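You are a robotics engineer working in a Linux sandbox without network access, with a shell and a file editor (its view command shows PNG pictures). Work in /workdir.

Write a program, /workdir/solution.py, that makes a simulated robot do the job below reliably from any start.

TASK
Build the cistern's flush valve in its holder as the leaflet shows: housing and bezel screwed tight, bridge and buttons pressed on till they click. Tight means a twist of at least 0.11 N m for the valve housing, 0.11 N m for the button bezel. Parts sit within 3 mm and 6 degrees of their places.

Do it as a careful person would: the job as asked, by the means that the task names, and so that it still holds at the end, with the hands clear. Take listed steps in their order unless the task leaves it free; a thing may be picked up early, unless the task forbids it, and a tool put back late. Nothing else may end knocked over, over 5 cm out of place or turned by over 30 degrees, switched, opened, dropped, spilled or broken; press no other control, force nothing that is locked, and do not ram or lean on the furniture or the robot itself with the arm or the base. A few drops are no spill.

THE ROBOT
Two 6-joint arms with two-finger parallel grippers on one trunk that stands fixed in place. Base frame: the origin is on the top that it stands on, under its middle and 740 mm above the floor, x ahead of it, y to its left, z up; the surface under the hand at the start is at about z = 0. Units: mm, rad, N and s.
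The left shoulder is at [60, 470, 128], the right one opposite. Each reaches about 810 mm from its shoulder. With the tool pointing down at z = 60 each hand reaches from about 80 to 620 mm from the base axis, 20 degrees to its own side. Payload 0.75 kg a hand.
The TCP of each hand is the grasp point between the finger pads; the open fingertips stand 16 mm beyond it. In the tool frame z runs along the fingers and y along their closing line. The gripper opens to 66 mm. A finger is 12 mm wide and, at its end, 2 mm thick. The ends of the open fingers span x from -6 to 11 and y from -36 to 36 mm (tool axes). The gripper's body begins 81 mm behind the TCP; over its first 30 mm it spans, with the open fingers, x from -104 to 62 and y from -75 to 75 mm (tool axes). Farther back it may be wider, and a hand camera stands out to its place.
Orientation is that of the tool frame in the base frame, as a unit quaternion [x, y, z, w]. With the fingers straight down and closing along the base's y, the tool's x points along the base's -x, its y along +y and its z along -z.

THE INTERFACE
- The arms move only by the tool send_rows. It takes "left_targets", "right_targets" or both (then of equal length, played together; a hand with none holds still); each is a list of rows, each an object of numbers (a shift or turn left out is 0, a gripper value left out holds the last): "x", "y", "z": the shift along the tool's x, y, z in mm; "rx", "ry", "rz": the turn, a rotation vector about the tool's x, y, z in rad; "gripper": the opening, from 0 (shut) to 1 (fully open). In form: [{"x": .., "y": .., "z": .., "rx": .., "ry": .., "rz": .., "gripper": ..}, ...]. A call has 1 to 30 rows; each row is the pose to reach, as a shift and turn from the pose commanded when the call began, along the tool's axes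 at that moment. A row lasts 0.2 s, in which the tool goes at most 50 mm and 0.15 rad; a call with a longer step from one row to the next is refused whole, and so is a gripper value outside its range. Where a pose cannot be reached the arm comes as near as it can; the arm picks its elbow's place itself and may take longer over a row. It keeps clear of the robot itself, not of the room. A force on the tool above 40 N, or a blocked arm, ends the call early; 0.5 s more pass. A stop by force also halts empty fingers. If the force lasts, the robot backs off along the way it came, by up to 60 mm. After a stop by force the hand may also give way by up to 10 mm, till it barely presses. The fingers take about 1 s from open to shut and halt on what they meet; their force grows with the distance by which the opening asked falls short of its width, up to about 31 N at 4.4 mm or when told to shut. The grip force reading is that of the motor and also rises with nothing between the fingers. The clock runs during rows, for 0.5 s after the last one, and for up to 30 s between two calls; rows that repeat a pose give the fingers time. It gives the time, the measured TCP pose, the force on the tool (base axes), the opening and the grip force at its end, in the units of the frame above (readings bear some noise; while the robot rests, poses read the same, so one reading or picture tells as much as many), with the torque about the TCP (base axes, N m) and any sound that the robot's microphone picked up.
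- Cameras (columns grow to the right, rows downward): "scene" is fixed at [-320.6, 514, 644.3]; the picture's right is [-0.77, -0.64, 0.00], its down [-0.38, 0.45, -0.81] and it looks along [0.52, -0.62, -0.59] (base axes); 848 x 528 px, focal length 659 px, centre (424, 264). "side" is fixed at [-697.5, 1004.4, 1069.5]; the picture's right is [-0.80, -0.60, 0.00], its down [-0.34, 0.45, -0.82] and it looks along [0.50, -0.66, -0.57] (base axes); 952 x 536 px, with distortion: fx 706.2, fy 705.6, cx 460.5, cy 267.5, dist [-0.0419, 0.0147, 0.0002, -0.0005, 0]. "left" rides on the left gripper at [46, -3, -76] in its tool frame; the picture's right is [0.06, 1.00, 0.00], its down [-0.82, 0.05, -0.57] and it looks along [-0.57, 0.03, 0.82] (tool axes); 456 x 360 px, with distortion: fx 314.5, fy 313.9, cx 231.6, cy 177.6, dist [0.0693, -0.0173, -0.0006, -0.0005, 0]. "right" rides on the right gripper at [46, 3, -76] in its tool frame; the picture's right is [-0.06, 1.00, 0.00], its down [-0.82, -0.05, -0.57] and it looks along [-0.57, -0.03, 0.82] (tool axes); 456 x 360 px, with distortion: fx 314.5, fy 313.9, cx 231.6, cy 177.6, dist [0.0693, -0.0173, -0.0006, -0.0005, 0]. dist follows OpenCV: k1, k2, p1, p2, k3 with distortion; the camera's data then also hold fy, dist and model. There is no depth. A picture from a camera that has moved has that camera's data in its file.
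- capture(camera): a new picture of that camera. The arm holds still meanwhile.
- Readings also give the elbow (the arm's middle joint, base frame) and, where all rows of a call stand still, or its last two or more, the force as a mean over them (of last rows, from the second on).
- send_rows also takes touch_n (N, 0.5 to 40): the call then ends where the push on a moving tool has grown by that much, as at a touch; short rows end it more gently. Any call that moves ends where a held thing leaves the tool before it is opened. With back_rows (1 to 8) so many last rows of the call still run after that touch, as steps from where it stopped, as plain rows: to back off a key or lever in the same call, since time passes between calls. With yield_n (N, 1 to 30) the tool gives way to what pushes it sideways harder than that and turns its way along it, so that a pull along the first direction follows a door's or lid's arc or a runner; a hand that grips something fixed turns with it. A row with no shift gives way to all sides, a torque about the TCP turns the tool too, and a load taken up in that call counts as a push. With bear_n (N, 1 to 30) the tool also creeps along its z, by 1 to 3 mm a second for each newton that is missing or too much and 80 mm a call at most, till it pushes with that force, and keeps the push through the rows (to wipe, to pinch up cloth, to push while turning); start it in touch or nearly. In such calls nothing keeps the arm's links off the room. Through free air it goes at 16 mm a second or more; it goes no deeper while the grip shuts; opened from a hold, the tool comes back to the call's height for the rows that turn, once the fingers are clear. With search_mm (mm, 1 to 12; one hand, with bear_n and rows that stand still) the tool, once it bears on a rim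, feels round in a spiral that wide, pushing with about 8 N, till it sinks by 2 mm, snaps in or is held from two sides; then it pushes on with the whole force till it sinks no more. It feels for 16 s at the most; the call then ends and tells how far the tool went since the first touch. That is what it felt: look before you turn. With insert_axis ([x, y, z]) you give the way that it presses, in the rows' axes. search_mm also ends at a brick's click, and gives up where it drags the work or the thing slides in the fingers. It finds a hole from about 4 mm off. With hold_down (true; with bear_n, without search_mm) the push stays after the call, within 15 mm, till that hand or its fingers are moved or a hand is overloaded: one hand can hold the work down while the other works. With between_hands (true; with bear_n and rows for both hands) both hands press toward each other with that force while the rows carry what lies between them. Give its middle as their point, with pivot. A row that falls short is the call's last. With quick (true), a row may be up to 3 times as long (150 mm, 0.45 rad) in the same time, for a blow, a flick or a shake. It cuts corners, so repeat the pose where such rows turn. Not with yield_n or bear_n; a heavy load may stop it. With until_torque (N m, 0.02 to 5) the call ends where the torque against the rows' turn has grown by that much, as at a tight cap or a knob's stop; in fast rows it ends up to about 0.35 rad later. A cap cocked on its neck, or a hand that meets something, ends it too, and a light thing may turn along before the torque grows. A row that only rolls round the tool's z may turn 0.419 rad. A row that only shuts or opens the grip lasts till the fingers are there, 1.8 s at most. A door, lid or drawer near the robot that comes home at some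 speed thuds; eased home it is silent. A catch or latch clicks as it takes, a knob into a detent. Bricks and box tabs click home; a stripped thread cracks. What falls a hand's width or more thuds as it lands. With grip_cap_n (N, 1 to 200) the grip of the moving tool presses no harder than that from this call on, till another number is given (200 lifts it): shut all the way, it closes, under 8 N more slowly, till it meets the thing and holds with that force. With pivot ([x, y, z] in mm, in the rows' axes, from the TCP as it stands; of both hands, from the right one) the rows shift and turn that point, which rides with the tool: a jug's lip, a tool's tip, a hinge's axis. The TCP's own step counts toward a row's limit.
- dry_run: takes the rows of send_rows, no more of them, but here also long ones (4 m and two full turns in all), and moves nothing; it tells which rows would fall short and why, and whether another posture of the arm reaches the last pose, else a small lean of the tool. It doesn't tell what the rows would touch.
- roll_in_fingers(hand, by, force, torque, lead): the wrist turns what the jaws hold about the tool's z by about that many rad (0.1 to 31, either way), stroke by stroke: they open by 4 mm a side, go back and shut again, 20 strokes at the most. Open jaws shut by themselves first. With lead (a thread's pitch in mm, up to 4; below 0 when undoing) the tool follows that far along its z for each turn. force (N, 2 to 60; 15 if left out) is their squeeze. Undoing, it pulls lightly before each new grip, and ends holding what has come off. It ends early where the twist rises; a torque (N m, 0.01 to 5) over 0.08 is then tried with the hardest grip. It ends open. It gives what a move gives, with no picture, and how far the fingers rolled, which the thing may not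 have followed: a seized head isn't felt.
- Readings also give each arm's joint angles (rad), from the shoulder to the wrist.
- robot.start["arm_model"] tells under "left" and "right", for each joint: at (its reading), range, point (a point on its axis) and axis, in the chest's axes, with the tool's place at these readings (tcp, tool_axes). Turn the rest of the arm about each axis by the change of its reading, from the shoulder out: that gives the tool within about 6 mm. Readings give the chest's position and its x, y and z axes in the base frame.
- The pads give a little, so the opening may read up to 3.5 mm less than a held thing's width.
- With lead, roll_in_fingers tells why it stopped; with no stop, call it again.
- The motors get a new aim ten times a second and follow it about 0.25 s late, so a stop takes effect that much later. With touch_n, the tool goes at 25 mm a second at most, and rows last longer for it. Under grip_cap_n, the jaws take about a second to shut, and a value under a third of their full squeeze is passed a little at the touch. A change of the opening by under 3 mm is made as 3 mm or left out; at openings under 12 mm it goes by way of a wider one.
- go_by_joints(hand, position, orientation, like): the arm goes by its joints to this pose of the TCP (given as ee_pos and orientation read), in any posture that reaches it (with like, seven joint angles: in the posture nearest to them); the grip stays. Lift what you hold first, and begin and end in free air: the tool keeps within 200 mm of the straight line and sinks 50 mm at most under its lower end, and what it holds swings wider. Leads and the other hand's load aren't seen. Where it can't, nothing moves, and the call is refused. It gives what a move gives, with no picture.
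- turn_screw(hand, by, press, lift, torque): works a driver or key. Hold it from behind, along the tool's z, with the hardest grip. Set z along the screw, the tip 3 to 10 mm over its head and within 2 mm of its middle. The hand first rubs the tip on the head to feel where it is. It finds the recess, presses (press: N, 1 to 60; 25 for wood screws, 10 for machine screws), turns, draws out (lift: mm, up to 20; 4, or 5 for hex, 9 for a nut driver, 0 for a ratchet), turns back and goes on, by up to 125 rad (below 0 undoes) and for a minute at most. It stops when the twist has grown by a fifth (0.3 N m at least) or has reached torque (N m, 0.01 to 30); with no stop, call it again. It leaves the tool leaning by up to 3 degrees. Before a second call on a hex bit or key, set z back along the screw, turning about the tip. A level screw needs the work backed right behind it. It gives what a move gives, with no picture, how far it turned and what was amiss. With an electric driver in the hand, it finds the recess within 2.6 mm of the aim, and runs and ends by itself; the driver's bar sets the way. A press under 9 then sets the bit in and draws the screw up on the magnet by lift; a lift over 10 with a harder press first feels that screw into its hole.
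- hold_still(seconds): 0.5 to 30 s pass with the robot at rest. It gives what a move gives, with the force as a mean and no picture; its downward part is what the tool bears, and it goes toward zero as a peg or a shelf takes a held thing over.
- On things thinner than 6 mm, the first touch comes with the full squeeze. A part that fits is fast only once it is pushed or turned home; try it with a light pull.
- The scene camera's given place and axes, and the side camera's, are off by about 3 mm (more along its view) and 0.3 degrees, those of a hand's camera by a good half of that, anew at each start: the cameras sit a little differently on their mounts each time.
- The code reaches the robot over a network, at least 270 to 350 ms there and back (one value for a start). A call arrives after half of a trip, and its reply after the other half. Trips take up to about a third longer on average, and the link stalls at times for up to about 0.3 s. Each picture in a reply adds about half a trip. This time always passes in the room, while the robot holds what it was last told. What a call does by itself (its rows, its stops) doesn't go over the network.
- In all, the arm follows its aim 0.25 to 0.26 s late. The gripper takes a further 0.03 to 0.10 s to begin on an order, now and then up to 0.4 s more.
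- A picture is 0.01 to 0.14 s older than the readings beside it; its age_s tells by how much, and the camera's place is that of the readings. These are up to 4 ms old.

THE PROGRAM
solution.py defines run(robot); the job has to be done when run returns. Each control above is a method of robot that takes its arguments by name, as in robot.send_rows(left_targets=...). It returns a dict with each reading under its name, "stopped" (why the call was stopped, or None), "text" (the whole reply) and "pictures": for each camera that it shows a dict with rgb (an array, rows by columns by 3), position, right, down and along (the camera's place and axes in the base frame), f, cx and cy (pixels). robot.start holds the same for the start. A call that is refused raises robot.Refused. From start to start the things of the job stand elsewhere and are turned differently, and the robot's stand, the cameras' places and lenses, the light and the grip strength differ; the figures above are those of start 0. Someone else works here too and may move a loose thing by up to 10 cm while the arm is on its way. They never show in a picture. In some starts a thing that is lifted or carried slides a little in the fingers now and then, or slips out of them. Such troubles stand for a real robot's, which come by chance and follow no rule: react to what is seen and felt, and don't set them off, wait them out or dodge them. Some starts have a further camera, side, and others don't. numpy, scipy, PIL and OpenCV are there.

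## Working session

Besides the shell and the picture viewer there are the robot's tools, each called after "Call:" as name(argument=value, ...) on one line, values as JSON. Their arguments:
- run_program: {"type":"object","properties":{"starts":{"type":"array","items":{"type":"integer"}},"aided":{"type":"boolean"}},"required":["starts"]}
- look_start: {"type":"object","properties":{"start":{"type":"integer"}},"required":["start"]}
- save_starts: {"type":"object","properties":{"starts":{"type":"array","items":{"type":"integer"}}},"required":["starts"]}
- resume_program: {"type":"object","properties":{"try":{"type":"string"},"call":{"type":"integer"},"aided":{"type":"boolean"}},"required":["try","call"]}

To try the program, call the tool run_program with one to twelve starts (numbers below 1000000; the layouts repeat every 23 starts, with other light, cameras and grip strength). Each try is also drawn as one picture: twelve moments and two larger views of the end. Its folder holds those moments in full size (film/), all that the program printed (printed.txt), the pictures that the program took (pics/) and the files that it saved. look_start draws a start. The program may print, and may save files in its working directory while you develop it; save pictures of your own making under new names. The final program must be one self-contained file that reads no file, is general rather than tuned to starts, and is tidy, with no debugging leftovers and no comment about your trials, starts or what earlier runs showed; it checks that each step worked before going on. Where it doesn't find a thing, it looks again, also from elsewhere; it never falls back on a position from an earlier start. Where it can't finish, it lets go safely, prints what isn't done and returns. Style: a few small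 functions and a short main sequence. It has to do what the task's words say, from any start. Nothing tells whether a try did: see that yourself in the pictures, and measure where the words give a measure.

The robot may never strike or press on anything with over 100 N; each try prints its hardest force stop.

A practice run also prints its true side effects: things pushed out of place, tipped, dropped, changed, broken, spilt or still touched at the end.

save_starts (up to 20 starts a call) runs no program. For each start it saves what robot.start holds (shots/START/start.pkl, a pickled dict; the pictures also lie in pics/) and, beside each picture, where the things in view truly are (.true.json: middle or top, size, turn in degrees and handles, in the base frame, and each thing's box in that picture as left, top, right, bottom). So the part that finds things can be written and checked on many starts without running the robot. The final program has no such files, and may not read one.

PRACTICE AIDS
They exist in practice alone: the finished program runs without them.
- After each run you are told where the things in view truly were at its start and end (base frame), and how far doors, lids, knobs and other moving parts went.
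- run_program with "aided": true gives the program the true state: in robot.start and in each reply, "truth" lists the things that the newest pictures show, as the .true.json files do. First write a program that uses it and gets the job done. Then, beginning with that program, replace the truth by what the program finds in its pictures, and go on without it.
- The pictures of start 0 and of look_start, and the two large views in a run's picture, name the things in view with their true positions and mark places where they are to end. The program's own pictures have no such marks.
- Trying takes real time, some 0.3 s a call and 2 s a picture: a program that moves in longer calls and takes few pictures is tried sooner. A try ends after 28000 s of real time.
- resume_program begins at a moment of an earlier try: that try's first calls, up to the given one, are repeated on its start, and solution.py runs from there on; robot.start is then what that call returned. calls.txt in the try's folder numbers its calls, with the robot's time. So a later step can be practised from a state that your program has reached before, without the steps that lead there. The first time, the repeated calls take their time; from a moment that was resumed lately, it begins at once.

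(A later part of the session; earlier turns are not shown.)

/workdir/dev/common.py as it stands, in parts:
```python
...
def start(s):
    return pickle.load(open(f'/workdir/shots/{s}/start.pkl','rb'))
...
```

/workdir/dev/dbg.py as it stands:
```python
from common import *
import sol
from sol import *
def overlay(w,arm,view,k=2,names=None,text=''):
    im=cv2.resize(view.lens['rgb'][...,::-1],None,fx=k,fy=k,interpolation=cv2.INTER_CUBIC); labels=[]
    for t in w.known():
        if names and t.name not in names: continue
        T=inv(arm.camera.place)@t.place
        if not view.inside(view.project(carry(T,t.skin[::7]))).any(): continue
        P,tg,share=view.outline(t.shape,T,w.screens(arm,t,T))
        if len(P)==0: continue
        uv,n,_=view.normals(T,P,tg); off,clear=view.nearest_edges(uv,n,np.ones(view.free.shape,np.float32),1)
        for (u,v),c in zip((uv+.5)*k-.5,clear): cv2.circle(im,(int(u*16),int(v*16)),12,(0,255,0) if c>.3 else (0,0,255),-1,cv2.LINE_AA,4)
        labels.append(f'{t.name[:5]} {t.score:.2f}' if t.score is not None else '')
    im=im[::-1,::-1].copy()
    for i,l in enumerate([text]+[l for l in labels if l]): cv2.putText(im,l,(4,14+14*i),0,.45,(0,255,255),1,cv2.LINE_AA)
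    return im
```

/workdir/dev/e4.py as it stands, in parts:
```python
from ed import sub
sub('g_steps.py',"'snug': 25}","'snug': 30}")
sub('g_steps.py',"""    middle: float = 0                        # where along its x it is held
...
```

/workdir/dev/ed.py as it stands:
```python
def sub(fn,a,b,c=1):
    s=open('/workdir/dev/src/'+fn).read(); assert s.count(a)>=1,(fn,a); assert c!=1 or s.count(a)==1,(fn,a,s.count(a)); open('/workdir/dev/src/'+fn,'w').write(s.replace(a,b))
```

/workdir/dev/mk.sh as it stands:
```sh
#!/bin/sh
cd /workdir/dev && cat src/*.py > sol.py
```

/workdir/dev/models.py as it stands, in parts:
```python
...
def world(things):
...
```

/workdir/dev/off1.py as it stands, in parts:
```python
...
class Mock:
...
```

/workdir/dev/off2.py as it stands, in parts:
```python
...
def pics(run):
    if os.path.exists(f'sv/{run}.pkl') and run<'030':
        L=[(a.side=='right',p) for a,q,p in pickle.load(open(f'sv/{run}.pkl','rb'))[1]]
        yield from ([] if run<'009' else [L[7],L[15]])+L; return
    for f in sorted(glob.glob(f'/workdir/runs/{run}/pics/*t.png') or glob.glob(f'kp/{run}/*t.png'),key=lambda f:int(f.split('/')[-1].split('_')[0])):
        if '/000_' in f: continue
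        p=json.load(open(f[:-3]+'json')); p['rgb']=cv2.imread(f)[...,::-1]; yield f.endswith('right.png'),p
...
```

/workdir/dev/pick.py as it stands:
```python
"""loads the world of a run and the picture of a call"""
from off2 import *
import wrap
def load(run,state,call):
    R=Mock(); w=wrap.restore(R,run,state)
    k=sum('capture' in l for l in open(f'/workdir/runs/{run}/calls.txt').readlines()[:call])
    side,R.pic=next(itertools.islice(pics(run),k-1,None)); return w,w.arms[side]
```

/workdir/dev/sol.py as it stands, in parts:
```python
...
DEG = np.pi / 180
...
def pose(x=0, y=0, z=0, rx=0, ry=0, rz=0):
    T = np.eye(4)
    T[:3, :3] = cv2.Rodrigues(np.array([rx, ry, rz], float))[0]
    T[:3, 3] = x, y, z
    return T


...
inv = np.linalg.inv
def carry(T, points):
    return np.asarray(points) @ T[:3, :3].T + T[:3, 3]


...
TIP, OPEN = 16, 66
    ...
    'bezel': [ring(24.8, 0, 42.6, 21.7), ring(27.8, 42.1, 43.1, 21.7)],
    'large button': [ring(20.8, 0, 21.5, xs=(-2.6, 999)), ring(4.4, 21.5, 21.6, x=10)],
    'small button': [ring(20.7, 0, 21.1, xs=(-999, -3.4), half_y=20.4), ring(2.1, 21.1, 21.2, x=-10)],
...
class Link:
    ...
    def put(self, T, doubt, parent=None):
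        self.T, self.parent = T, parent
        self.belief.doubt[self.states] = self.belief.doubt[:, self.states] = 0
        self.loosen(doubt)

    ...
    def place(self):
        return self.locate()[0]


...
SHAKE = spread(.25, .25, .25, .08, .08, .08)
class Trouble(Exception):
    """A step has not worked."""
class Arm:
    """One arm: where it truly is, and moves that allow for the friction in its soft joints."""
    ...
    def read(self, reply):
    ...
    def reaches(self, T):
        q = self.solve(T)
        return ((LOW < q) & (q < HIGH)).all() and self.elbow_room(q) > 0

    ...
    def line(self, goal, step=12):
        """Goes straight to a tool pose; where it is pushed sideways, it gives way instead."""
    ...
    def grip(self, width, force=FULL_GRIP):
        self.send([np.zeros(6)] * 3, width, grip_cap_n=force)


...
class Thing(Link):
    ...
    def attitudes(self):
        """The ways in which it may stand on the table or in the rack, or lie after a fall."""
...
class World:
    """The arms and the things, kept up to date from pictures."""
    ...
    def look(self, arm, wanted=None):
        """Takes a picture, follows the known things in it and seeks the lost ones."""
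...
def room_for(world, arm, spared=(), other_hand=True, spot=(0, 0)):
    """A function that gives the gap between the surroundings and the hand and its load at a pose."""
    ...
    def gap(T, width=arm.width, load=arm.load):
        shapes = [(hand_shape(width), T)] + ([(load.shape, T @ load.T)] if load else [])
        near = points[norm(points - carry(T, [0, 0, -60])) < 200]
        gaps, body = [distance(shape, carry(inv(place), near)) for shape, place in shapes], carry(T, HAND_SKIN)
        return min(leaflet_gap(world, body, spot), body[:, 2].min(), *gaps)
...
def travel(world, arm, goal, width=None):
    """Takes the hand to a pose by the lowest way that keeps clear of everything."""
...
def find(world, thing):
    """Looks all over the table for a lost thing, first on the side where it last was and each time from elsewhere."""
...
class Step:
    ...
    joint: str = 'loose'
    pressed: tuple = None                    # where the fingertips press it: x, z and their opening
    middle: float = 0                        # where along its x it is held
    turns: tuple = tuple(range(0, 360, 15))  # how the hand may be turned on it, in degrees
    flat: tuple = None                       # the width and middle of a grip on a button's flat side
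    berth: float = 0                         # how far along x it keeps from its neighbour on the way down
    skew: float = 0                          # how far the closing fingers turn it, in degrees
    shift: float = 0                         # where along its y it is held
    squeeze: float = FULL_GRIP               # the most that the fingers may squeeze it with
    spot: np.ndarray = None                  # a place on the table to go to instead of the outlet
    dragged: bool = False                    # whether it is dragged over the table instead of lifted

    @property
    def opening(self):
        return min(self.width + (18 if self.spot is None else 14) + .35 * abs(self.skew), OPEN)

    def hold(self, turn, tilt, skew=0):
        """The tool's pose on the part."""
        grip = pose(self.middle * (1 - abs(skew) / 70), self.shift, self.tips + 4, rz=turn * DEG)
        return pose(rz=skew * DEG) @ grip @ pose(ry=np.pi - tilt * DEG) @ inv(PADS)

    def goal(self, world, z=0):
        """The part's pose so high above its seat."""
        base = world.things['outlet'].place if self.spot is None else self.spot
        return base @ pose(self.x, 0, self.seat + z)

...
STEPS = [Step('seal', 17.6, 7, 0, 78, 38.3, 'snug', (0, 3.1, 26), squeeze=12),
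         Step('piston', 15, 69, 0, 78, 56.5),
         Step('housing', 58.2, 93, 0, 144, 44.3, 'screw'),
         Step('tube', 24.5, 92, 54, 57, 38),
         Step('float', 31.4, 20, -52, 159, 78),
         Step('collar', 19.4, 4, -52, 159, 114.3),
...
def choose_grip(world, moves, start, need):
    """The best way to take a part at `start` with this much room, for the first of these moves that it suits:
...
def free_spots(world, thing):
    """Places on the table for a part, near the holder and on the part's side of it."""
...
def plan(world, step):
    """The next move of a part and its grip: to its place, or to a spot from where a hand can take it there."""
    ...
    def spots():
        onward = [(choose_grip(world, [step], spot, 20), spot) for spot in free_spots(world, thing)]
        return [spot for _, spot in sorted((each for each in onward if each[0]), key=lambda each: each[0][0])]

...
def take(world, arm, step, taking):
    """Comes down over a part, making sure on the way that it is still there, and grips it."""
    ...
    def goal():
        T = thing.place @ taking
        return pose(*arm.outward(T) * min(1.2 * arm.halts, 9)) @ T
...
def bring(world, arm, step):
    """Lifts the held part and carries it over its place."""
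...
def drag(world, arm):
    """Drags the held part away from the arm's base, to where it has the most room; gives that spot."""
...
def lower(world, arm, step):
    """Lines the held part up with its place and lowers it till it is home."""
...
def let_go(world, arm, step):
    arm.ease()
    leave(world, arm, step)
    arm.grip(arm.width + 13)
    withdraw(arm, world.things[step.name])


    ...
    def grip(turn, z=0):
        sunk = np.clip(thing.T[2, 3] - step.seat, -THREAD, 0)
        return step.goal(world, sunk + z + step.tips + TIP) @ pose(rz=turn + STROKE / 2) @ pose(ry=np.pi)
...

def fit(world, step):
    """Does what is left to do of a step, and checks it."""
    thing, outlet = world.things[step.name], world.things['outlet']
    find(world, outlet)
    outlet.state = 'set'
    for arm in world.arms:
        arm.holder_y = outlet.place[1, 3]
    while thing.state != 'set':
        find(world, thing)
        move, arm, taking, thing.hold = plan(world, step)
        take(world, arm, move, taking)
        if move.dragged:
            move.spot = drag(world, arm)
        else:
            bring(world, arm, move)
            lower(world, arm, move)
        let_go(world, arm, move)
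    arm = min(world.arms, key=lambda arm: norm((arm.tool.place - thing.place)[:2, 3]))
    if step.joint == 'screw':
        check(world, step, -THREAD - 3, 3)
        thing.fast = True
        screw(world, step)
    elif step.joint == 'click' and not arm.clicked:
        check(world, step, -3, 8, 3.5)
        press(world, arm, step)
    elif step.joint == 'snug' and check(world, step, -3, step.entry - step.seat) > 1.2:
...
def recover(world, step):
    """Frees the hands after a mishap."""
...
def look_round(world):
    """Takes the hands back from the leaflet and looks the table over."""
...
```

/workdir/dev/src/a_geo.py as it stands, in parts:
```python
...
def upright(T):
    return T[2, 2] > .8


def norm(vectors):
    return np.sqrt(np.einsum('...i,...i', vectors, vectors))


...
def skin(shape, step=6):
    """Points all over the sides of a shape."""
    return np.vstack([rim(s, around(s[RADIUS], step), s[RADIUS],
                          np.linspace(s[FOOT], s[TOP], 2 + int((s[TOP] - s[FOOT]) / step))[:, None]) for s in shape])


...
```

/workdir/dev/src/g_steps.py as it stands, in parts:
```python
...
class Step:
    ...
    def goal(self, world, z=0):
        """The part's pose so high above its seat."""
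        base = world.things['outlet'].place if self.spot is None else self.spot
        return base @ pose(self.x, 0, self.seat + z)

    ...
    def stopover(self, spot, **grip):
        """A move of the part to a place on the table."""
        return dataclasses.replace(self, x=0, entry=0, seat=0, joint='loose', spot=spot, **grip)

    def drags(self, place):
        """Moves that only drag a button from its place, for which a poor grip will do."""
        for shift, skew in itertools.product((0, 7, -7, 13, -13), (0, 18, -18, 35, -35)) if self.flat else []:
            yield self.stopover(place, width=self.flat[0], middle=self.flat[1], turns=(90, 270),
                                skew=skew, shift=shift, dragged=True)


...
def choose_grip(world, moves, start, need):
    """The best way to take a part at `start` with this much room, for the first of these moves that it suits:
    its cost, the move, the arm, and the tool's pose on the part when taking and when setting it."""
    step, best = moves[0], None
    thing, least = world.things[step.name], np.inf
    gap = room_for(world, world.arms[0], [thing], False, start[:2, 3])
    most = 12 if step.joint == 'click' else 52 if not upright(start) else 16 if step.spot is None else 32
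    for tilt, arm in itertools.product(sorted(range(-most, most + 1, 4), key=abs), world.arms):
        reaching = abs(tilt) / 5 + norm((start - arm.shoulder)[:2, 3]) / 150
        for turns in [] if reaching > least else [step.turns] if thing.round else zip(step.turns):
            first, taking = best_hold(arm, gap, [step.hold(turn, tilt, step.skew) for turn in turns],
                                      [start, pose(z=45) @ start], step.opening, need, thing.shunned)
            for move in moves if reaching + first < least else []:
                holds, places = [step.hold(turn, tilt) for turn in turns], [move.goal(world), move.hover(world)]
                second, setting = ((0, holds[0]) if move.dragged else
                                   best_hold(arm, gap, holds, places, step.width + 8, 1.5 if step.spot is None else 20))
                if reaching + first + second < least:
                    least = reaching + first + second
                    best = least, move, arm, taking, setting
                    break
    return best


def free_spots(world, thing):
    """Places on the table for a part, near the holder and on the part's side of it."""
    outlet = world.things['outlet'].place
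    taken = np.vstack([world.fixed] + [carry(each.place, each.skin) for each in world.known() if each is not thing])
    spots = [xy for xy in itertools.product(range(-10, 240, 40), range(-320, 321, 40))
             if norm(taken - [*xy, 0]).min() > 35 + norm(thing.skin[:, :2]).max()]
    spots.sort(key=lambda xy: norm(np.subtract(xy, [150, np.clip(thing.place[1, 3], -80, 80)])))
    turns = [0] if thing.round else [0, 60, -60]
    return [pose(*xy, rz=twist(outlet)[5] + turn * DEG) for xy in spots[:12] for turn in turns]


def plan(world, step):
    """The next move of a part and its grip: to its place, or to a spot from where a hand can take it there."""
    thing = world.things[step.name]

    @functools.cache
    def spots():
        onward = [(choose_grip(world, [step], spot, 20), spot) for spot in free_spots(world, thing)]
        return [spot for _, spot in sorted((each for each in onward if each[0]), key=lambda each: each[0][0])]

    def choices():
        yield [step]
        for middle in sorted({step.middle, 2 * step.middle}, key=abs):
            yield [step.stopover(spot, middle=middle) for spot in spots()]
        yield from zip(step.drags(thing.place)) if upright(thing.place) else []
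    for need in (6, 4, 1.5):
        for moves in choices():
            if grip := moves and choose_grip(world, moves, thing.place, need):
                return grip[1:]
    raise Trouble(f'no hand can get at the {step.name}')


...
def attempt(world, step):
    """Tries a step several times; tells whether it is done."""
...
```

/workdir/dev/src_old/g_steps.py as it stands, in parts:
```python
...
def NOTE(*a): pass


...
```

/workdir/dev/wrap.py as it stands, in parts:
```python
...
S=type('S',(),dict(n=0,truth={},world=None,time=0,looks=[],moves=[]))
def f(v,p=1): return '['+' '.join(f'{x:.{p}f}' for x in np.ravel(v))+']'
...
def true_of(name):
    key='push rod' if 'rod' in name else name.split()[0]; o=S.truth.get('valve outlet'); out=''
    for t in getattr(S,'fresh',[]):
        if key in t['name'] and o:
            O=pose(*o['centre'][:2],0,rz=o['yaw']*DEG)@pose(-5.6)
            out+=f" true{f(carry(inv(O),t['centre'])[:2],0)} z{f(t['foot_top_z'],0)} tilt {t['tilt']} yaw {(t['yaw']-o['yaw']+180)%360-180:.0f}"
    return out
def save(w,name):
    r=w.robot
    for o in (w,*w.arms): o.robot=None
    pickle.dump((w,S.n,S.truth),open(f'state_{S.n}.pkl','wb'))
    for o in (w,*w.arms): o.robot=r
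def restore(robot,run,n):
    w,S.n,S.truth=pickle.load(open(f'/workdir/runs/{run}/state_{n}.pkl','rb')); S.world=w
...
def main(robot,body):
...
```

```bash
cd /workdir/dev; cat > ev.sh <<'E'
#!/bin/sh
grep -E '> (fit|drag|let_go|grasp|press|survey)|^Fitting|chosen|look|HEAL|Error|File|real time|stopped in|NOTE' /workdir/runs/$1/log.txt | sed -E 's/ +/ /g; s/(small|large) button //; s/grip\[[^]]*\]//; s/ t=[0-9]+//' | grep -v -E '^ look [0-9]+ . *$' | cut -c1-${2:-140}
E
sh ev.sh 043_start209 | head -50
```

```text
> fit #620
 chosen [ 46.8 -358.1 0.2 0.1 0.1 -128.5] ['right', (28, 72), (28, 90)] 17.3 -12 -18 -13
 look 886 r loose 0.81 [362.0 -70.5 -0.0 0.0 0.2 -34.5] true[353 -62] z[0 22] tilt 0 yaw -34 
 look 899 r loose 0.75 [361.8 -70.5 0.1 0.0 0.2 -34.1] true[353 -62] z[0 22] tilt 0 yaw -34 
 look 902 r loose 0.76 [361.8 -70.5 0.1 -0.0 0.2 -34.1] true[353 -62] z[0 22] tilt 0 yaw -34 
 > grasp #902
 > drag #903
 > let_go #904
 chosen [ 30. -200. 0. 0. -0. -93.9] ['right', (12, 180), (12, 180)] 40.8 -5 0 0
 look 1034 r loose 0.74 [325.1 0.5 -0.5 0.2 0.1 -56.7] true[319 12] z[0 22] tilt 0 yaw -56 
 look 1038 r loose 0.76 [325.0 0.5 -0.5 0.2 -0.0 -56.7] true[319 12] z[0 22] tilt 0 yaw -56 
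 look 1041 r loose 0.75 [325.0 0.4 -0.5 0.2 -0.1 -56.7] true[319 12] z[0 22] tilt 0 yaw -56 
 > grasp #1041
 look 1044 r held 0.86 [321.6 1.9 48.0 1.2 -0.8 -57.7]  true[315 14] z[48 71] tilt 1 yaw -57 
 look 1046 r held 0.70 [205.8 -96.3 15.5 -0.7 -0.3 -0.0]  true[195 -96] z[16 38] tilt 1 yaw 0 
 look 1047 l held 0.56 [206.0 -96.7 16.0 -0.6 -0.2 -0.1]  true[195 -96] z[16 38] tilt 1 yaw 0 
 look 1049 r held 0.71 [206.1 -98.2 8.9 -0.7 0.4 0.1]  true[195 -97] z[9 31] tilt 1 yaw 0 
 look 1050 l held 0.56 [206.3 -98.3 9.2 -0.7 0.4 0.1]  true[195 -97] z[9 31] tilt 1 yaw 0 
 > let_go #1057
 chosen None ['right', (0, 180), (0, 180)]
 look 1063 r loose 0.72 [205.7 -97.4 0.1 -0.1 0.2 -0.2] true[195 -96] z[0 22] tilt 0 yaw 0 
 look 1067 r loose 0.69 [205.6 -97.3 -0.2 -0.4 0.1 -0.1] true[195 -96] z[0 22] tilt 0 yaw 0 
 look 1070 r loose 0.77 [205.5 -97.3 -0.3 -0.7 0.1 -0.1] true[195 -96] z[0 22] tilt 0 yaw 0 
 > grasp #1070
 look 1073 r held 0.67 [202.9 -94.8 45.5 0.1 0.0 0.4]  true[193 -94] z[46 69] tilt 1 yaw 1 
 look 1075 r held 0.73 [0.2 0.3 219.1 -0.7 0.5 0.1]  true[-10 -0] z[220 242] tilt 0 yaw 0 
 look 1076 l held 0.48 [0.6 0.3 220.1 -0.3 0.4 0.0]  true[-10 -0] z[220 242] tilt 0 yaw 0 
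 look 1080 r held 0.71 [-0.2 -1.0 213.4 -0.3 -0.0 0.1]  true[-11 -1] z[214 236] tilt 0 yaw 0 
 look 1081 l held 0.53 [0.2 -1.0 214.2 -0.0 -0.1 0.1]  true[-11 -1] z[214 236] tilt 0 yaw 0 
 > let_go #1089
 look 1095 l set 0.54 [0.2 -0.1 197.8 0.3 -0.3 -0.1] true[-11 0] z[198 220] tilt 0 yaw -1 
 look 1096 r set 0.64 [-0.6 0.0 198.2 -0.4 -0.4 -0.7] true[-11 0] z[198 220] tilt 0 yaw -1 
 > press #1096
 look 1109 l set 0.52 [-0.4 -0.3 197.0 -0.3 -0.3 -0.4] true[-11 0] z[196 218] tilt 0 yaw -2 
 look 1110 r set 0.65 [-0.8 -0.0 197.1 -0.2 -0.3 -1.0] true[-11 0] z[196 218] tilt 0 yaw -2 
> fit #1110
 chosen None ['right', (0, 180), (0, 180)]
 look 1120 r loose 0.69 [277.7 -86.0 0.3 -0.1 0.1 17.5] true[286 -87] z[0 22] tilt 0 yaw 17 
 look 1124 r loose 0.63 [277.8 -86.0 0.3 -0.1 0.1 17.5] true[286 -87] z[0 22] tilt 0 yaw 17 
 look 1127 r loose 0.55 [277.8 -86.0 0.3 -0.2 0.1 17.5] true[286 -87] z[0 22] tilt 0 yaw 17 
 > grasp #1127
 look 1130 r held 0.52 [274.6 -86.8 47.7 -0.4 0.4 17.7]  true[284 -89] z[48 70] tilt 1 yaw 16 
 look 1132 r held 0.61 [3.5 3.6 222.3 0.5 0.2 -0.9]  true[13 2] z[221 244] tilt 1 yaw -2 
 look 1133 l held 0.62 [3.5 3.6 222.2 0.5 0.2 -0.9]  true[13 2] z[221 244] tilt 1 yaw -2 
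 look 1135 r held 0.65 [3.4 0.9 215.2 -0.3 -0.0 -0.4]  true[13 0] z[214 236] tilt 0 yaw -2 
 look 1136 l held 0.58 [3.2 0.9 214.7 -0.3 -0.1 -0.4]  true[13 0] z[214 236] tilt 0 yaw -2 
 > let_go #1143
 look 1147 l set 0.72 [-0.0 0.3 197.5 -0.8 -0.4 -0.1] true[9 -1] z[198 220] tilt 0 yaw -2 
 look 1148 r set 0.73 [-0.3 0.2 197.8 -1.4 -0.2 -0.7] true[9 -1] z[198 220] tilt 0 yaw -2 
 > press #1148
```

```bash
cd /workdir/dev; cat > xtop.py <<'E'
"""dev: topples parts on purpose, then has them stood up"""
import wrap, sol
from sol import *
from wrap import S,f,tw
cg0=sol.choose_grip
def only_stopovers(on):
    sol.choose_grip=(lambda w,moves,start,need: None if moves[0].spot is None and need<20 else cg0(w,moves,start,need)) if on else cg0
def topple(w,step,rng):
    t=w.things[step.name]; only_stopovers(True)
    for a in w.arms: a.holder_y=w.things['outlet'].place[1,3]
    while True:
        sol.find(w,t); move,arm,taking,t.hold=sol.plan(w,step); sol.take(w,arm,move,taking)
        if not move.dragged: break
        move.spot=sol.drag(w,arm); sol.let_go(w,arm,move)
    arm.line(pose(z=45)@arm.tool.place,step=8); gap=room_for(w,arm); spots=free_spots(w,t); only_stopovers(False)
    for _ in range(3000):
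        P=pose(rz=rng.uniform(0,6.3))@pose(0,0,0,*(t.hold[:3,1]*rng.choice([-1,1])*(66 if step.name in ('collar','bezel','large button') else 50)*DEG))
        P=pose(*spots[rng.integers(len(spots))][:2,3]-carry(P,t.middle)[:2],rng.uniform(3,60)-carry(P,t.skin)[:,2].min())@P; T=P@inv(t.T)
        if arm.reaches(T) and arm.reaches(pose(z=50)@T) and gap(T,OPEN)>12 and carry(P,t.skin)[:,2].min()<4+_/20: break
    sol.travel(w,arm,T); arm.load=None; t.put(P,SHAKE); t.state='lost'; t.fallen=True
    arm.grip(OPEN); arm.line(pose(z=50)@arm.tool.place)
def stand(w,step):
    t=w.things[step.name]; only_stopovers(True)
    for tries in range(3):
        try:
            if tries: sol.recover(w,step)
            sol.find(w,t); print('NOTE found',step.name,f(t.place[:3,2],2),f(carry(t.place,t.middle)),t.best_score)
            move,arm,taking,t.hold=sol.plan(w,step); sol.take(w,arm,move,taking); sol.bring(w,arm,move); sol.lower(w,arm,move); sol.let_go(w,arm,move)
            w.look(arm); print('NOTE stood',step.name,t.score,wrap.true_of(step.name)); break
        except Trouble as e: print('Fitting',step.name,e)
    else: sol.recover(w,step)
    only_stopovers(False)
def body(robot,which):
    w=World(robot); look_round(w); rng=np.random.default_rng(int(abs(robot.start['left_ee_pos'][0]*10)))
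    for i in which:
        try: topple(w,STEPS[i],rng); wrap.save(w,'x'); print('NOTE toppled',STEPS[i].name,S.n); stand(w,STEPS[i])
        except Trouble as e: print('NOTE gave up',e); sol.recover(w,STEPS[i])
E
cat > /workdir/solution.py <<'F'
import sys; sys.path.insert(0,'/workdir/dev')
import wrap, xtop
def run(robot):
    wrap.main(robot, lambda r: xtop.body(r,[1,3,4,10,5,7]))
F
```

```text
(no output)
```

Call:
run_program(starts=[212,213], aided=true)

```text
start 212: the program ran to its end; ended at 741 s after 494 calls; force stops 0; side effects: none; picture: runs/044_start212/film.png
truly, at the start (base frame, mm): rubber seal middle [252.0, 48.0, 9.0], turned -117.0 degrees; valve piston middle [49.0, 178.0, 44.0], turned -79.0 degrees; overflow tube middle [170.0, -242.0, 63.0], turned -90.0 degrees; float middle [129.0, 125.0, 18.0], turned -70.0 degrees; stop collar middle [92.0, 350.0, 7.0], turned -60.0 degrees; push rod middle [170.0, -152.0, 30.0], turned -90.0 degrees; push rod middle [170.0, -192.0, 30.0], turned -90.0 degrees; valve housing middle [-18.0, 248.0, 55.0], turned -89.0 degrees; valve bridge middle [70.0, -159.0, 17.0], turned -75.0 degrees; button bezel middle [295.0, -336.0, 22.0], turned -99.0 degrees; large flush button middle [142.0, -320.0, 11.0], turned -82.0 degrees; small flush button middle [68.0, -300.0, 11.0], turned -122.0 degrees; leaflet middle [466.0, 29.0, 133.0], turned -85.0 degrees; valve outlet middle [130.0, -6.0, 81.0], turned -90.0 degrees
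truly, at the end (base frame, mm): rubber seal middle [252.0, 48.0, 9.0], turned -117.0 degrees; valve piston middle [105.0, 245.0, 44.0], turned 86.0 degrees; overflow tube middle [16.0, -234.0, 13.0], turned 69.0 degrees; float middle [147.0, 164.0, 18.0], turned -98.0 degrees; stop collar middle [65.0, 163.0, 7.0], turned 23.0 degrees; push rod middle [170.0, -152.0, 30.0], turned -90.0 degrees; push rod middle [80.0, -327.0, 6.0], turned -155.0 degrees; valve housing middle [-18.0, 248.0, 55.0], turned -89.0 degrees; valve bridge middle [70.0, -159.0, 17.0], turned -75.0 degrees; button bezel middle [295.0, -336.0, 22.0], turned -99.0 degrees; large flush button middle [142.0, -320.0, 11.0], turned -82.0 degrees; small flush button middle [-10.0, -303.0, 9.0], turned 1.0 degrees

start 213: the program ran to its end; ended at 1077 s after 1129 calls; force stops 0; side effects: none; picture: runs/044_start213/film.png
truly, at the start (base frame, mm): rubber seal middle [101.0, -121.0, 9.0], turned 114.0 degrees; valve piston middle [212.0, -102.0, 44.0], turned 73.0 degrees; overflow tube middle [130.0, 242.0, 63.0], turned 90.0 degrees; float middle [203.0, -228.0, 18.0], turned 107.0 degrees; stop collar middle [26.0, -321.0, 7.0], turned 107.0 degrees; push rod middle [130.0, 152.0, 30.0], turned 90.0 degrees; push rod middle [130.0, 192.0, 30.0], turned 90.0 degrees; valve housing middle [292.0, -272.0, 55.0], turned 70.0 degrees; valve bridge middle [270.0, 109.0, 17.0], turned 93.0 degrees; button bezel middle [162.0, 335.0, 22.0], turned 64.0 degrees; large flush button middle [318.0, 229.0, 11.0], turned 129.0 degrees; small flush button middle [325.0, 291.0, 11.0], turned 93.0 degrees; valve outlet middle [170.0, 5.0, 81.0], turned 90.0 degrees
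truly, at the end (base frame, mm): rubber seal middle [101.0, -121.0, 9.0], turned 114.0 degrees; valve piston middle [198.0, -149.0, 22.0], turned -109.0 degrees; overflow tube middle [25.0, 153.0, 13.0], turned -73.0 degrees; float middle [67.0, -238.0, 18.0], turned 112.0 degrees; stop collar middle [145.0, -279.0, 7.0], turned -159.0 degrees; push rod middle [233.0, 320.0, 22.0], turned 155.0 degrees; push rod middle [130.0, 192.0, 30.0], turned 90.0 degrees; valve housing middle [310.0, -196.0, 55.0], turned 71.0 degrees; valve bridge middle [270.0, 109.0, 17.0], turned 93.0 degrees; button bezel middle [162.0, 335.0, 22.0], turned 64.0 degrees; large flush button middle [318.0, 229.0, 11.0], turned 129.0 degrees; small flush button middle [2.0, 236.0, 11.0], turned 149.0 degrees; valve outlet middle [170.0, 5.0, 81.0], turned 90.0 degrees; leaflet middle [-226.0, 26.0, 133.0], turned 89.0 degrees
```

```bash
cd /workdir/dev; for s in 212 213; do grep -E 'NOTE|^Fitting|chosen|Error|File|real time|stopped in|thud' ../runs/044_start$s/log.txt | sed -E 's/ +/ /g' | cut -c1-150; done
```

```text
 chosen [110. 240. 0. 0. -0. -90.1] ['left', (0, -90), (0, 15)] 15 0 0 0
NOTE toppled piston 60
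NOTE found piston [1.00 -0.08 0.04] [43.6 160.3 21.6] 0.4061084025844239
 chosen [110. 240. 0. 0. -0. -90.1] ['left', (52, 180), (52, -15)] 15 0 0 0
NOTE stood piston 0.6235605817706942 true[-245 -25] z[0 88] tilt 0 yaw 176
 chosen [ 30. -240. 0. 0. -0. -90.2] ['right', (0, 60), (0, -165)] 24.5 0 0 0
NOTE toppled tube 133
NOTE found tube [0.93 -0.36 0.01] [18.0 -235.7 11.8] 0.8330028175153852
Fitting tube no hand can get at the tube
NOTE found tube [0.93 -0.36 0.01] [18.0 -235.7 11.8] 0.8330028175153852
Fitting tube no hand can get at the tube
NOTE found tube [0.93 -0.36 0.01] [18.0 -235.7 11.8] 0.8330028175153852
Fitting tube no hand can get at the tube
 chosen [ 70. 160. 0. 0. -0. -90.2] ['left', (0, -45), (0, 0)] 31.4 0 0 0
NOTE toppled float 180
NOTE found float [-0.95 -0.30 0.03] [120.3 134.7 15.4] 0.5661336725249781
 chosen [150. 160. 0. 0. -0. -90.2] ['left', (52, 0), (52, 105)] 31.4 0 0 0
NOTE stood float 0.4684138369580821 true[-163 17] z[0 36] tilt 180 yaw -7
 chosen [ 230. -120. 0. 0. -0. -150.2] ['right', (0, 0), (0, 0)] 40.8 -5 0 0
NOTE toppled small button 282
NOTE found small button [0.01 -1.00 -0.00] [-6.5 -308.3 12.0] 0.7607165486712332
Fitting small button no hand can get at the small button
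NOTE found small button [0.01 -1.00 -0.00] [-6.5 -308.3 12.0] 0.7607165486712332
Fitting small button no hand can get at the small button
NOTE found small button [0.01 -1.00 -0.00] [-6.5 -308.3 12.0] 0.7607165486712332
Fitting small button no hand can get at the small button
 chosen [230. 240. 0. 0. -0. -90.2] ['left', (16, -60), (16, -45)] 19.4 0 0 0
NOTE toppled collar 378
NOTE found collar [-0.00 0.00 1.00] [176.0 123.7 6.8] 0.6814433717719474
 chosen [ 70. 160. 0. 0. -0. -90.2] ['left', (0, -60), (0, 0)] 19.4 0 0 0
NOTE stood collar 0.5722311660873982 true[-163 -65] z[0 14] tilt 0 yaw 113
 chosen [ -10. -160. 0. 0. -0. -90.3] ['right', (4, 75), (4, -165)] 12.9 0 0 0
NOTE toppled first rod 463
NOTE found first rod [-0.67 0.74 0.01] [81.0 -329.4 6.2] 0.6394795490898371
Fitting first rod no hand can get at the first rod
NOTE found first rod [-0.67 0.74 0.01] [81.0 -329.4 6.2] 0.6394795490898371
Fitting first rod no hand can get at the first rod
NOTE found first rod [-0.67 0.74 0.01] [81.0 -329.4 6.2] 0.6394795490898371
Fitting first rod no hand can get at the first rod
real time 651 cpu 79
 chosen [ 150. -280. 0. 0. 0. 90.3] ['right', (0, 90), (0, -30)] 15 0 0 0
NOTE toppled piston 62
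NOTE found piston [0.95 -0.32 -0.00] [195.2 -145.6 21.6] 0.5021442314959684
Fitting piston no hand can get at the piston
NOTE found piston [0.95 -0.32 -0.00] [195.2 -145.6 21.6] 0.5021442314959684
Fitting piston no hand can get at the piston
NOTE found piston [0.95 -0.32 -0.00] [195.2 -145.6 21.6] 0.5021442314959684
Fitting piston no hand can get at the piston
 chosen [110. 240. 0. 0. 0. 90.3] ['left', (0, -75), (0, -165)] 24.5 0 0 0
NOTE toppled tube 121
NOTE found tube [0.96 0.29 0.00] [24.0 152.4 11.8] 0.6555977423882076
Fitting tube no hand can get at the tube
NOTE found tube [0.96 0.29 0.00] [24.0 152.4 11.8] 0.6555977423882076
Fitting tube no hand can get at the tube
NOTE found tube [0.96 0.29 0.00] [24.0 152.4 11.8] 0.6555977423882076
Fitting tube no hand can get at the tube
 chosen [ 70. -240. 0. 0. 0. 90.3] ['right', (0, 105), (0, 0)] 31.4 0 0 0
NOTE toppled float 180
NOTE found float [-0.99 0.14 0.02] [12.1 -187.0 15.4] 0.5317694721809876
 chosen [ 70. -240. 0. 0. 0. 90.4] ['right', (32, 180), (32, 0)] 31.4 0 0 0
NOTE stood float 0.7448776303901692 true[-237 103] z[0 36] tilt 0 yaw 22
 chosen [ 30. 280. 0. 0. 0. 90.5] ['left', (0, 180), (0, 180)] 40.8 -5 0 0
NOTE toppled small button 380
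NOTE found small button [0.59 0.81 -0.00] [198.7 173.5 12.1] 0.6146274425533346
 chosen [-10. 240. 0. 0. 0. 150.5] ['left', (36, 0), (36, 0)] 40.8 -5 0 0
NOTE stood small button 0.5556849508205762 true[237 168] z[0 22] tilt 0 yaw 59
 chosen [ 150. -280. 0. 0. 0. 90.5] ['right', (0, 105), (0, -30)] 19.4 0 0 0
NOTE toppled collar 589
NOTE found collar [-0.46 0.89 -0.02] [222.0 -319.2 9.4] 0.5073695186989684
 chosen [ 150. -280. 0. 0. 0. 90.5] ['right', (32, 180), (32, -90)] 19.4 0 0 0
Fitting collar the collar is not where it was
NOTE found collar [0.47 -0.88 0.02] [222.0 -319.1 9.4] 0.5190151520450094
 chosen [ 150. -280. 0. 0. 0. 90.5] ['right', (32, 180), (32, -90)] 19.4 0 0 0
NOTE stood collar 0.5430495029917589 true[-278 25] z[0 14] tilt 180 yaw 111
 chosen [230. 320. 0. 0. 0. 90.6] ['left', (0, -75), (0, -135)] 12.9 0 0 0
NOTE toppled first rod 833
NOTE found first rod [0.55 0.83 0.00] [223.1 232.9 6.2] 0.3991773679054301
 chosen [230. 320. 0. 0. 0. 90.6] ['left', (40, 180), (40, -105)] 12.9 0 0 0
NOTE stood first rod 0.6460578138740095 true[321 -63] z[0 44] tilt 0 yaw 65 true[193 40] z[8 52] tilt 0 yaw 0
real time 957 cpu 114
```

```bash
cd /workdir/dev; python - <<'E'
from pick import *
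import re
def raw(run,call):
    k=sum('capture' in l for l in open(f'/workdir/runs/{run}/calls.txt').readlines()[:call])
    return next(itertools.islice(pics(run),k-1,None))[1]['rgb'][...,::-1]
out=[]
for run,name in (('044_start212','float'),('044_start213','float'),('044_start213','collar'),('044_start212','collar')):
    L=open(f'/workdir/runs/{run}/log.txt').readlines(); i=[k for k,l in enumerate(L) if l.startswith('NOTE stood '+name)][0]
    out.append(raw(run,int(L[i-1].split()[1])))
cv2.imwrite('m.png',np.hstack([o[:,60:400] for o in out]))
E
```

```text
(no output)
```

View /workdir/dev/m.png

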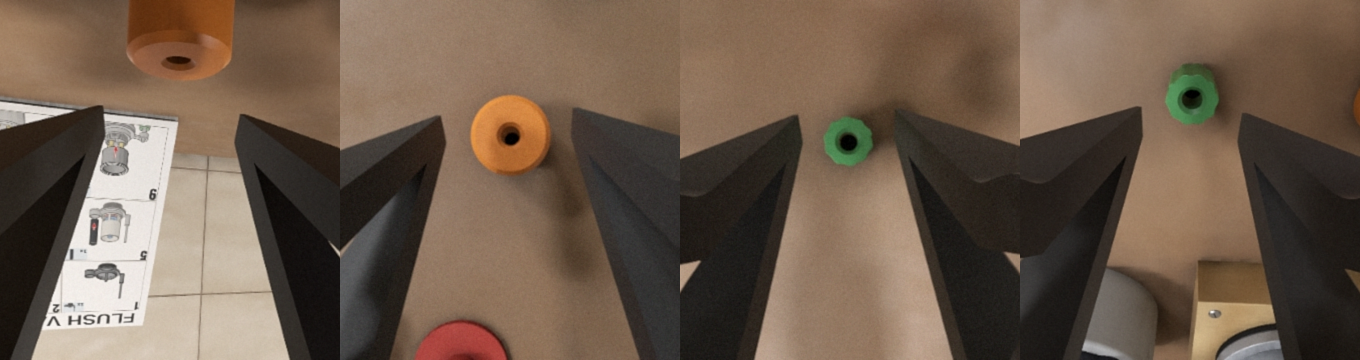

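```bash
cd /workdir/dev; python - <<'E'
from ed import sub
sub('g_steps.py','''        return base @ pose(self.x, 0, self.seat + z)''','''        return pose(z=z) @ base @ pose(self.x, 0, self.seat)''')
sub('g_steps.py','''             if norm(taken - [*xy, 0]).min() > 35 + norm(thing.skin[:, :2]).max()]''','''             if norm(taken - [*xy, 0]).min() > 35 + radius]''')
sub('g_steps.py','''    spots = [xy for xy in itertools''','''    radius = norm(thing.skin[:, :2]).max() if upright(thing.place) else thing.size
    spots = [xy for xy in itertools''')
sub('g_steps.py','''def plan(world, step):''','''def laid(world, thing, spot):
    """The place of a fallen part on a spot, with its top towards the nearer arm, which can then stand it up."""
    x, y, _ = min(((arm.shoulder - spot)[:3, 3] for arm in world.arms), key=norm)
    turned = pose(rz=np.arctan2(y, x) - np.arctan2(thing.place[1, 2], thing.place[0, 2])) @ thing.place
    return pose(*spot[:2, 3] - carry(turned, thing.middle)[:2]) @ turned


def plan(world, step):''')
sub('g_steps.py','''        yield from zip(step.drags(thing.place)) if upright(thing.place) else []
''','''        if upright(thing.place):
            yield from zip(step.drags(thing.place))
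        else:
            x, _, z = thing.middle
            yield [step.stopover(laid(world, thing, spot), middle=x, tips=z - 4) for spot in spots()]
''')
sub('g_steps.py','''    most = 12 if step.joint == 'click' else 52 if not upright(start) else 16 if step.spot is None else 32
''','''    most = 12 if step.joint == 'click' else 120 if not upright(start) else 16 if step.spot is None else 32
''')
sub('g_steps.py','''        reaching = abs(tilt) / 5 + norm(''','''        reaching = abs(tilt) / 5 + norm(''')
E
sed -n '/^def best_hold/,/^# ------/p' src/g_steps.py
```

```text
def best_hold(arm, gap, holds, places, width, need, shunned=()):
    """The hold on a part at these places that gives the hand room and leaves its wrist straightest, and its cost."""
    best, width = (np.inf, None), min(width, OPEN)
    level = [(abs(arm.solve(T)[5]), hold) for hold in holds
             if abs((T := places[0] @ hold)[2, 1]) < .15 and (T @ PADS)[2, 3] > 3]
    for cost, hold in sorted(level, key=lambda each: each[0]):
        tools = [place @ hold for place in places]
        if cost < best[0] and all(map(arm.reaches, tools)):
            failures = sum(norm(twist(inv(T) @ tools[0]) / np.repeat([30, .6], 3)) < 1 for T in shunned)
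            room = min(20 if failures < 2 else 10 / failures, *(gap(T, width, None) for T in tools))
            cost += 20 / room - 1 if room >= need else np.inf
            if cost < best[0] and arm.may_descend(tools[0], width, 2 * need - 6):
                best = cost, hold
    return best


def choose_grip(world, moves, start, need):
    """The best way to take a part at `start` with this much room, for the first of these moves that it suits:
    its cost, the move, the arm, and the tool's pose on the part when taking and when setting it."""
    step, best = moves[0], None
    thing, least = world.things[step.name], np.inf
    gap = room_for(world, world.arms[0], [thing], False, start[:2, 3])
    most = 12 if step.joint == 'click' else 120 if not upright(start) else 16 if step.spot is None else 32
    for tilt, arm in itertools.product(sorted(range(-most, most + 1, 4), key=abs), world.arms):
        reaching = abs(tilt) / 5 + norm((start - arm.shoulder)[:2, 3]) / 150
        for turns in [] if reaching > least else [step.turns] if thing.round else zip(step.turns):
            first, taking = best_hold(arm, gap, [step.hold(turn, tilt, step.skew) for turn in turns],
                                      [start, pose(z=45) @ start], step.opening, need, thing.shunned)
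            for move in moves if reaching + first < least else []:
                holds, places = [step.hold(turn, tilt) for turn in turns], [move.goal(world), move.hover(world)]
                second, setting = ((0, holds[0]) if move.dragged else
                                   best_hold(arm, gap, holds, places, step.width + 8, 1.5 if step.spot is None else 20))
                if reaching + first + second < least:
                    least = reaching + first + second
                    best = least, move, arm, taking, setting
                    break
    return best


def free_spots(world, thing):
    """Places on the table for a part, near the holder and on the part's side of it."""
    outlet = world.things['outlet'].place
    taken = np.vstack([world.fixed] + [carry(each.place, each.skin) for each in world.known() if each is not thing])
    radius = norm(thing.skin[:, :2]).max() if upright(thing.place) else thing.size
    spots = [xy for xy in itertools.product(range(-10, 240, 40), range(-320, 321, 40))
             if norm(taken - [*xy, 0]).min() > 35 + radius]
    spots.sort(key=lambda xy: norm(np.subtract(xy, [150, np.clip(thing.place[1, 3], -80, 80)])))
    turns = [0] if thing.round else [0, 60, -60]
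    return [pose(*xy, rz=twist(outlet)[5] + turn * DEG) for xy in spots[:12] for turn in turns]


def laid(world, thing, spot):
    """The place of a fallen part on a spot, with its top towards the nearer arm, which can then stand it up."""
    x, y, _ = min(((arm.shoulder - spot)[:3, 3] for arm in world.arms), key=norm)
    turned = pose(rz=np.arctan2(y, x) - np.arctan2(thing.place[1, 2], thing.place[0, 2])) @ thing.place
    return pose(*spot[:2, 3] - carry(turned, thing.middle)[:2]) @ turned


def plan(world, step):
    """The next move of a part and its grip: to its place, or to a spot from where a hand can take it there."""
    thing = world.things[step.name]

    @functools.cache
    def spots():
        onward = [(choose_grip(world, [step], spot, 20), spot) for spot in free_spots(world, thing)]
        return [spot for _, spot in sorted((each for each in onward if each[0]), key=lambda each: each[0][0])]

    def choices():
        yield [step]
        for middle in sorted({step.middle, 2 * step.middle}, key=abs):
            yield [step.stopover(spot, middle=middle) for spot in spots()]
        if upright(thing.place):
            yield from zip(step.drags(thing.place))
        else:
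            x, _, z = thing.middle
            yield [step.stopover(laid(world, thing, spot), middle=x, tips=z - 4) for spot in spots()]
    for need in (6, 4, 1.5):
        for moves in choices():
            if grip := moves and choose_grip(world, moves, thing.place, need):
                return grip[1:]
    raise Trouble(f'no hand can get at the {step.name}')


# ---------------------------------------------------------------- taking and setting
```

```bash
cd /workdir/dev; python - <<'E'
from ed import sub
sub('g_steps.py','else 120 if not','else 52 if not')
sub('g_steps.py','''            x, _, z = thing.middle
            yield [step.stopover(laid(world, thing, spot), middle=x, tips=z - 4) for spot in spots()]
''','''            grip = dict(middle=2 * step.middle, turns=(0, 180), pitch=np.arcsin(thing.place[2, 0]))
            yield [step.stopover(laid(world, thing, spot), **grip) for spot in spots()]
''')
sub('g_steps.py','''        grip = pose(self.middle * (1 - abs(skew) / 70), self.shift, self.tips + 4, rz=turn * DEG)
        return pose(rz=skew * DEG) @ grip @ pose(ry''','''        grip = pose(self.middle * (1 - abs(skew) / 70), self.shift, self.tips + 4, ry=self.pitch)
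        return pose(rz=skew * DEG) @ grip @ pose(rz=turn * DEG) @ pose(ry''')
sub('g_steps.py','''    squeeze: float = FULL''','''    pitch: float = 0                         # how far from its top towards its x the hand comes at it
    squeeze: float = FULL''')
sub('g_steps.py','np.arcsin(thing.place[2, 0])','np.pi / 2 * np.sign(thing.place[2, 0])')
sub('g_steps.py','''    while thing.state != 'set':
        find(world, thing)
        move, arm, taking, thing.hold = plan(world, step)
        take(world, arm, move, taking)
        if move.dragged:
            move.spot = drag(world, arm)
        else:
            bring(world, arm, move)
            lower(world, arm, move)
        let_go(world, arm, move)
''','''    if thing.state != 'set':
        put_in_place(world, step)
''')
sub('g_steps.py','''def fit(world, step):''','''def put_in_place(world, step):
    """Takes a part to its place, by way of spots on the table where it has to."""
    thing = world.things[step.name]
    for _ in range(5):
        find(world, thing)
        move, arm, taking, thing.hold = plan(world, step)
        take(world, arm, move, taking)
        if move.dragged:
            move.spot = drag(world, arm)
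        else:
            bring(world, arm, move)
            lower(world, arm, move)
        let_go(world, arm, move)
        if move is step:
            return
    raise Trouble(f'the {step.name} is still on the table')


def fit(world, step):''')
E
sh mk.sh; awk 'length>120' sol.py
cat > t23.py <<'E'
from pick import *
from wrap import f,lean
for run,st,name,ax,mid in [('044_start212',133,'tube',(.93,-.36),(18,-235.7)),('044_start212',282,'small button',(0,-1),(-6.5,-308.3)),('044_start212',463,'first rod',(-.67,.74),(81,-329.4)),('044_start213',62,'piston',(.95,-.32),(195.2,-145.6)),('044_start213',121,'tube',(.96,.29),(24,152.4))]:
    w=wrap.restore(Mock(),run,st); t=w.things[name]; t.fallen=True; Arm.may_descend=lambda a,T,wd,m: norm((T@pose(z=16)-a.shoulder)[:2,3])>128+m
    for k in ([1] if t.round else [24,48]):
        A=pose(rz=np.arctan2(ax[1],ax[0]))@t.attitudes()[k]; t.put(pose(*np.array(mid)-carry(A,t.middle)[:2])@A,SHAKE); t.state='loose'
        step=[s for s in STEPS if s.name==name][0]
        for i in range(4):
            t0=time.time()
            try: m,arm,tk,h=plan(w,step)
            except Trouble as e: print(e); break
            print(name,i,arm.side,'final' if m.spot is None else f(m.spot[:3,2:].T),'tilts',*[round(np.arccos(-T[2,2])/DEG) for T in (t.place@tk,m.goal(w)@h)],round(time.time()-t0))
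            if m.spot is None: break
            t.put(m.spot,SHAKE)
E
export OMP_NUM_THREADS=1; python t23.py
```

```text
no hand can get at the tube
small button 0 right [0.4 -0.9 0.0 -15.3 -308.7 -3.4] tilts 0 0 1
small button 1 right [0.4 -0.9 0.0 -15.3 -308.7 -3.4] tilts 0 0 1
small button 2 right [0.4 -0.9 0.0 -15.3 -308.7 -3.4] tilts 0 0 1
small button 3 right [0.4 -0.9 0.0 -15.3 -308.7 -3.4] tilts 0 0 1
small button 0 right [-0.0 1.0 0.0 70.4 107.5 20.7] tilts 8 8 1
small button 1 left [-0.7 0.7 0.0 238.3 270.7 20.7] tilts 12 12 1
small button 2 left [-0.7 0.7 0.0 238.3 270.7 20.7] tilts 4 4 1
small button 3 left [-0.7 0.7 0.0 238.3 270.7 20.7] tilts 4 4 1
first rod 0 right final tilts 38 52 1
piston 0 right [0.3 -1.0 0.0 -19.9 -161.9 21.5] tilts 0 0 0
piston 1 right [0.3 -1.0 0.0 -19.9 -161.9 21.5] tilts 0 0 0
piston 2 right [0.3 -1.0 0.0 -19.9 -161.9 21.5] tilts 0 0 0
piston 3 right [0.3 -1.0 0.0 -19.9 -161.9 21.5] tilts 0 0 0
tube 0 left [0.3 0.9 0.0 -28.9 228.6 11.8] tilts 0 0 0
tube 1 left [0.3 0.9 0.0 -28.9 228.6 11.8] tilts 0 0 0
tube 2 left [0.3 0.9 0.0 -28.9 228.6 11.8] tilts 0 0 0
tube 3 left [0.3 0.9 0.0 -28.9 228.6 11.8] tilts 0 0 0
```

```bash
cd /workdir/dev; python - <<'E'
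from ed import sub
s=open('src/g_steps.py').read()
a=s.index('def laid(world'); b=s.index('    for need in (6, 4, 1.5):')
s=s[:a]+'''def laid(thing, spot):
    """The places of a fallen part with its middle on a spot, in every direction."""
    centred = pose(*-carry(thing.place, thing.middle)[:2]) @ thing.place
    return [spot @ pose(rz=turn * DEG) @ centred for turn in range(0, 360, 45)]


def plan(world, step):
    """The next move of a part and its grip: to its place, or to a spot from where a hand can take it on."""
    thing = world.things[step.name]

    def handy(places, moves, need):
        onward = [(choose_grip(world, moves, place, need), place) for place in places]
        return [place for _, place in sorted((each for each in onward if each[0]), key=lambda each: each[0][0])]

    @functools.cache
    def spots():
        return handy(free_spots(world, thing), [step], 20)

    def choices():
        yield [step]
        for middle in sorted({step.middle, 2 * step.middle}, key=abs):
            yield (standing := [step.stopover(spot, middle=middle) for spot in spots()])
        if upright(thing.place):
            yield from zip(step.drags(thing.place))
        else:
            places = handy([place for spot in spots()[:8] for place in laid(thing, spot)], standing, 8)
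            grip = dict(middle=middle, turns=(0, 180), pitch=np.pi / 2 * np.sign(thing.place[2, 0]))
            yield [step.stopover(place, **grip) for place in places]
'''+s[b:]
open('src/g_steps.py','w').write(s)
E
sh mk.sh; awk 'length>120' sol.py; export OMP_NUM_THREADS=1; python t23.py
```

```text
tube 0 right [-0.4 -0.9 0.0 249.9 291.0 11.8] tilts 32 32 3
tube 1 left final tilts 38 52 0
small button 0 right [-1.0 0.0 0.0 2.5 -320.1 -3.4] tilts 0 0 5
small button 1 right [0.0 0.0 1.0 -10.0 -320.0 0.0] tilts 54 36 1
small button 2 right final tilts 0 0 0
no hand can get at the small button
first rod 0 right final tilts 38 52 9
piston 0 right [-0.9 0.3 0.0 27.4 -212.4 21.5] tilts 0 0 6
piston 1 right final tilts 58 32 0
tube 0 left [0.3 -1.0 0.0 -26.1 332.4 11.8] tilts 0 0 6
tube 1 left final tilts 54 36 0
```

```bash
cd /workdir/dev; sed -i 's/\[0, 60, -60\]$/[0, 60, -60, 100, -100]/' src/g_steps.py; sh mk.sh; export OMP_NUM_THREADS=1; python t23.py | grep -E 'small|no hand'
cat >> xtop.py <<'E'
def whole(robot,which,last=12):
    w=World(robot); look_round(w); rng=np.random.default_rng(int(abs(robot.start['left_ee_pos'][0]*10)))
    for i,step in enumerate(STEPS[:last]):
        if i in which:
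            try: topple(w,step,rng); print('NOTE toppled',step.name,S.n)
            except Trouble as e: print('NOTE gave up',e); only_stopovers(False); sol.recover(w,step)
        if not sol.attempt(w,step): print('NOTE failed',step.name); break
E
cat > /workdir/solution.py <<'F'
import sys; sys.path.insert(0,'/workdir/dev')
import wrap, xtop
def run(robot):
    k=int(abs(robot.start['left_ee_pos'][1]*10))%2
    wrap.main(robot, lambda r: xtop.whole(r,[[1,3,7,9,11],[2,4,5,8,10]][k]))
F
```

```text
small button 0 right [-1.0 0.0 0.0 2.5 -320.1 -3.4] tilts 0 0 6
small button 1 right [0.0 0.0 1.0 -10.0 -320.0 0.0] tilts 54 36 2
small button 2 right final tilts 0 0 0
no hand can get at the small button
```

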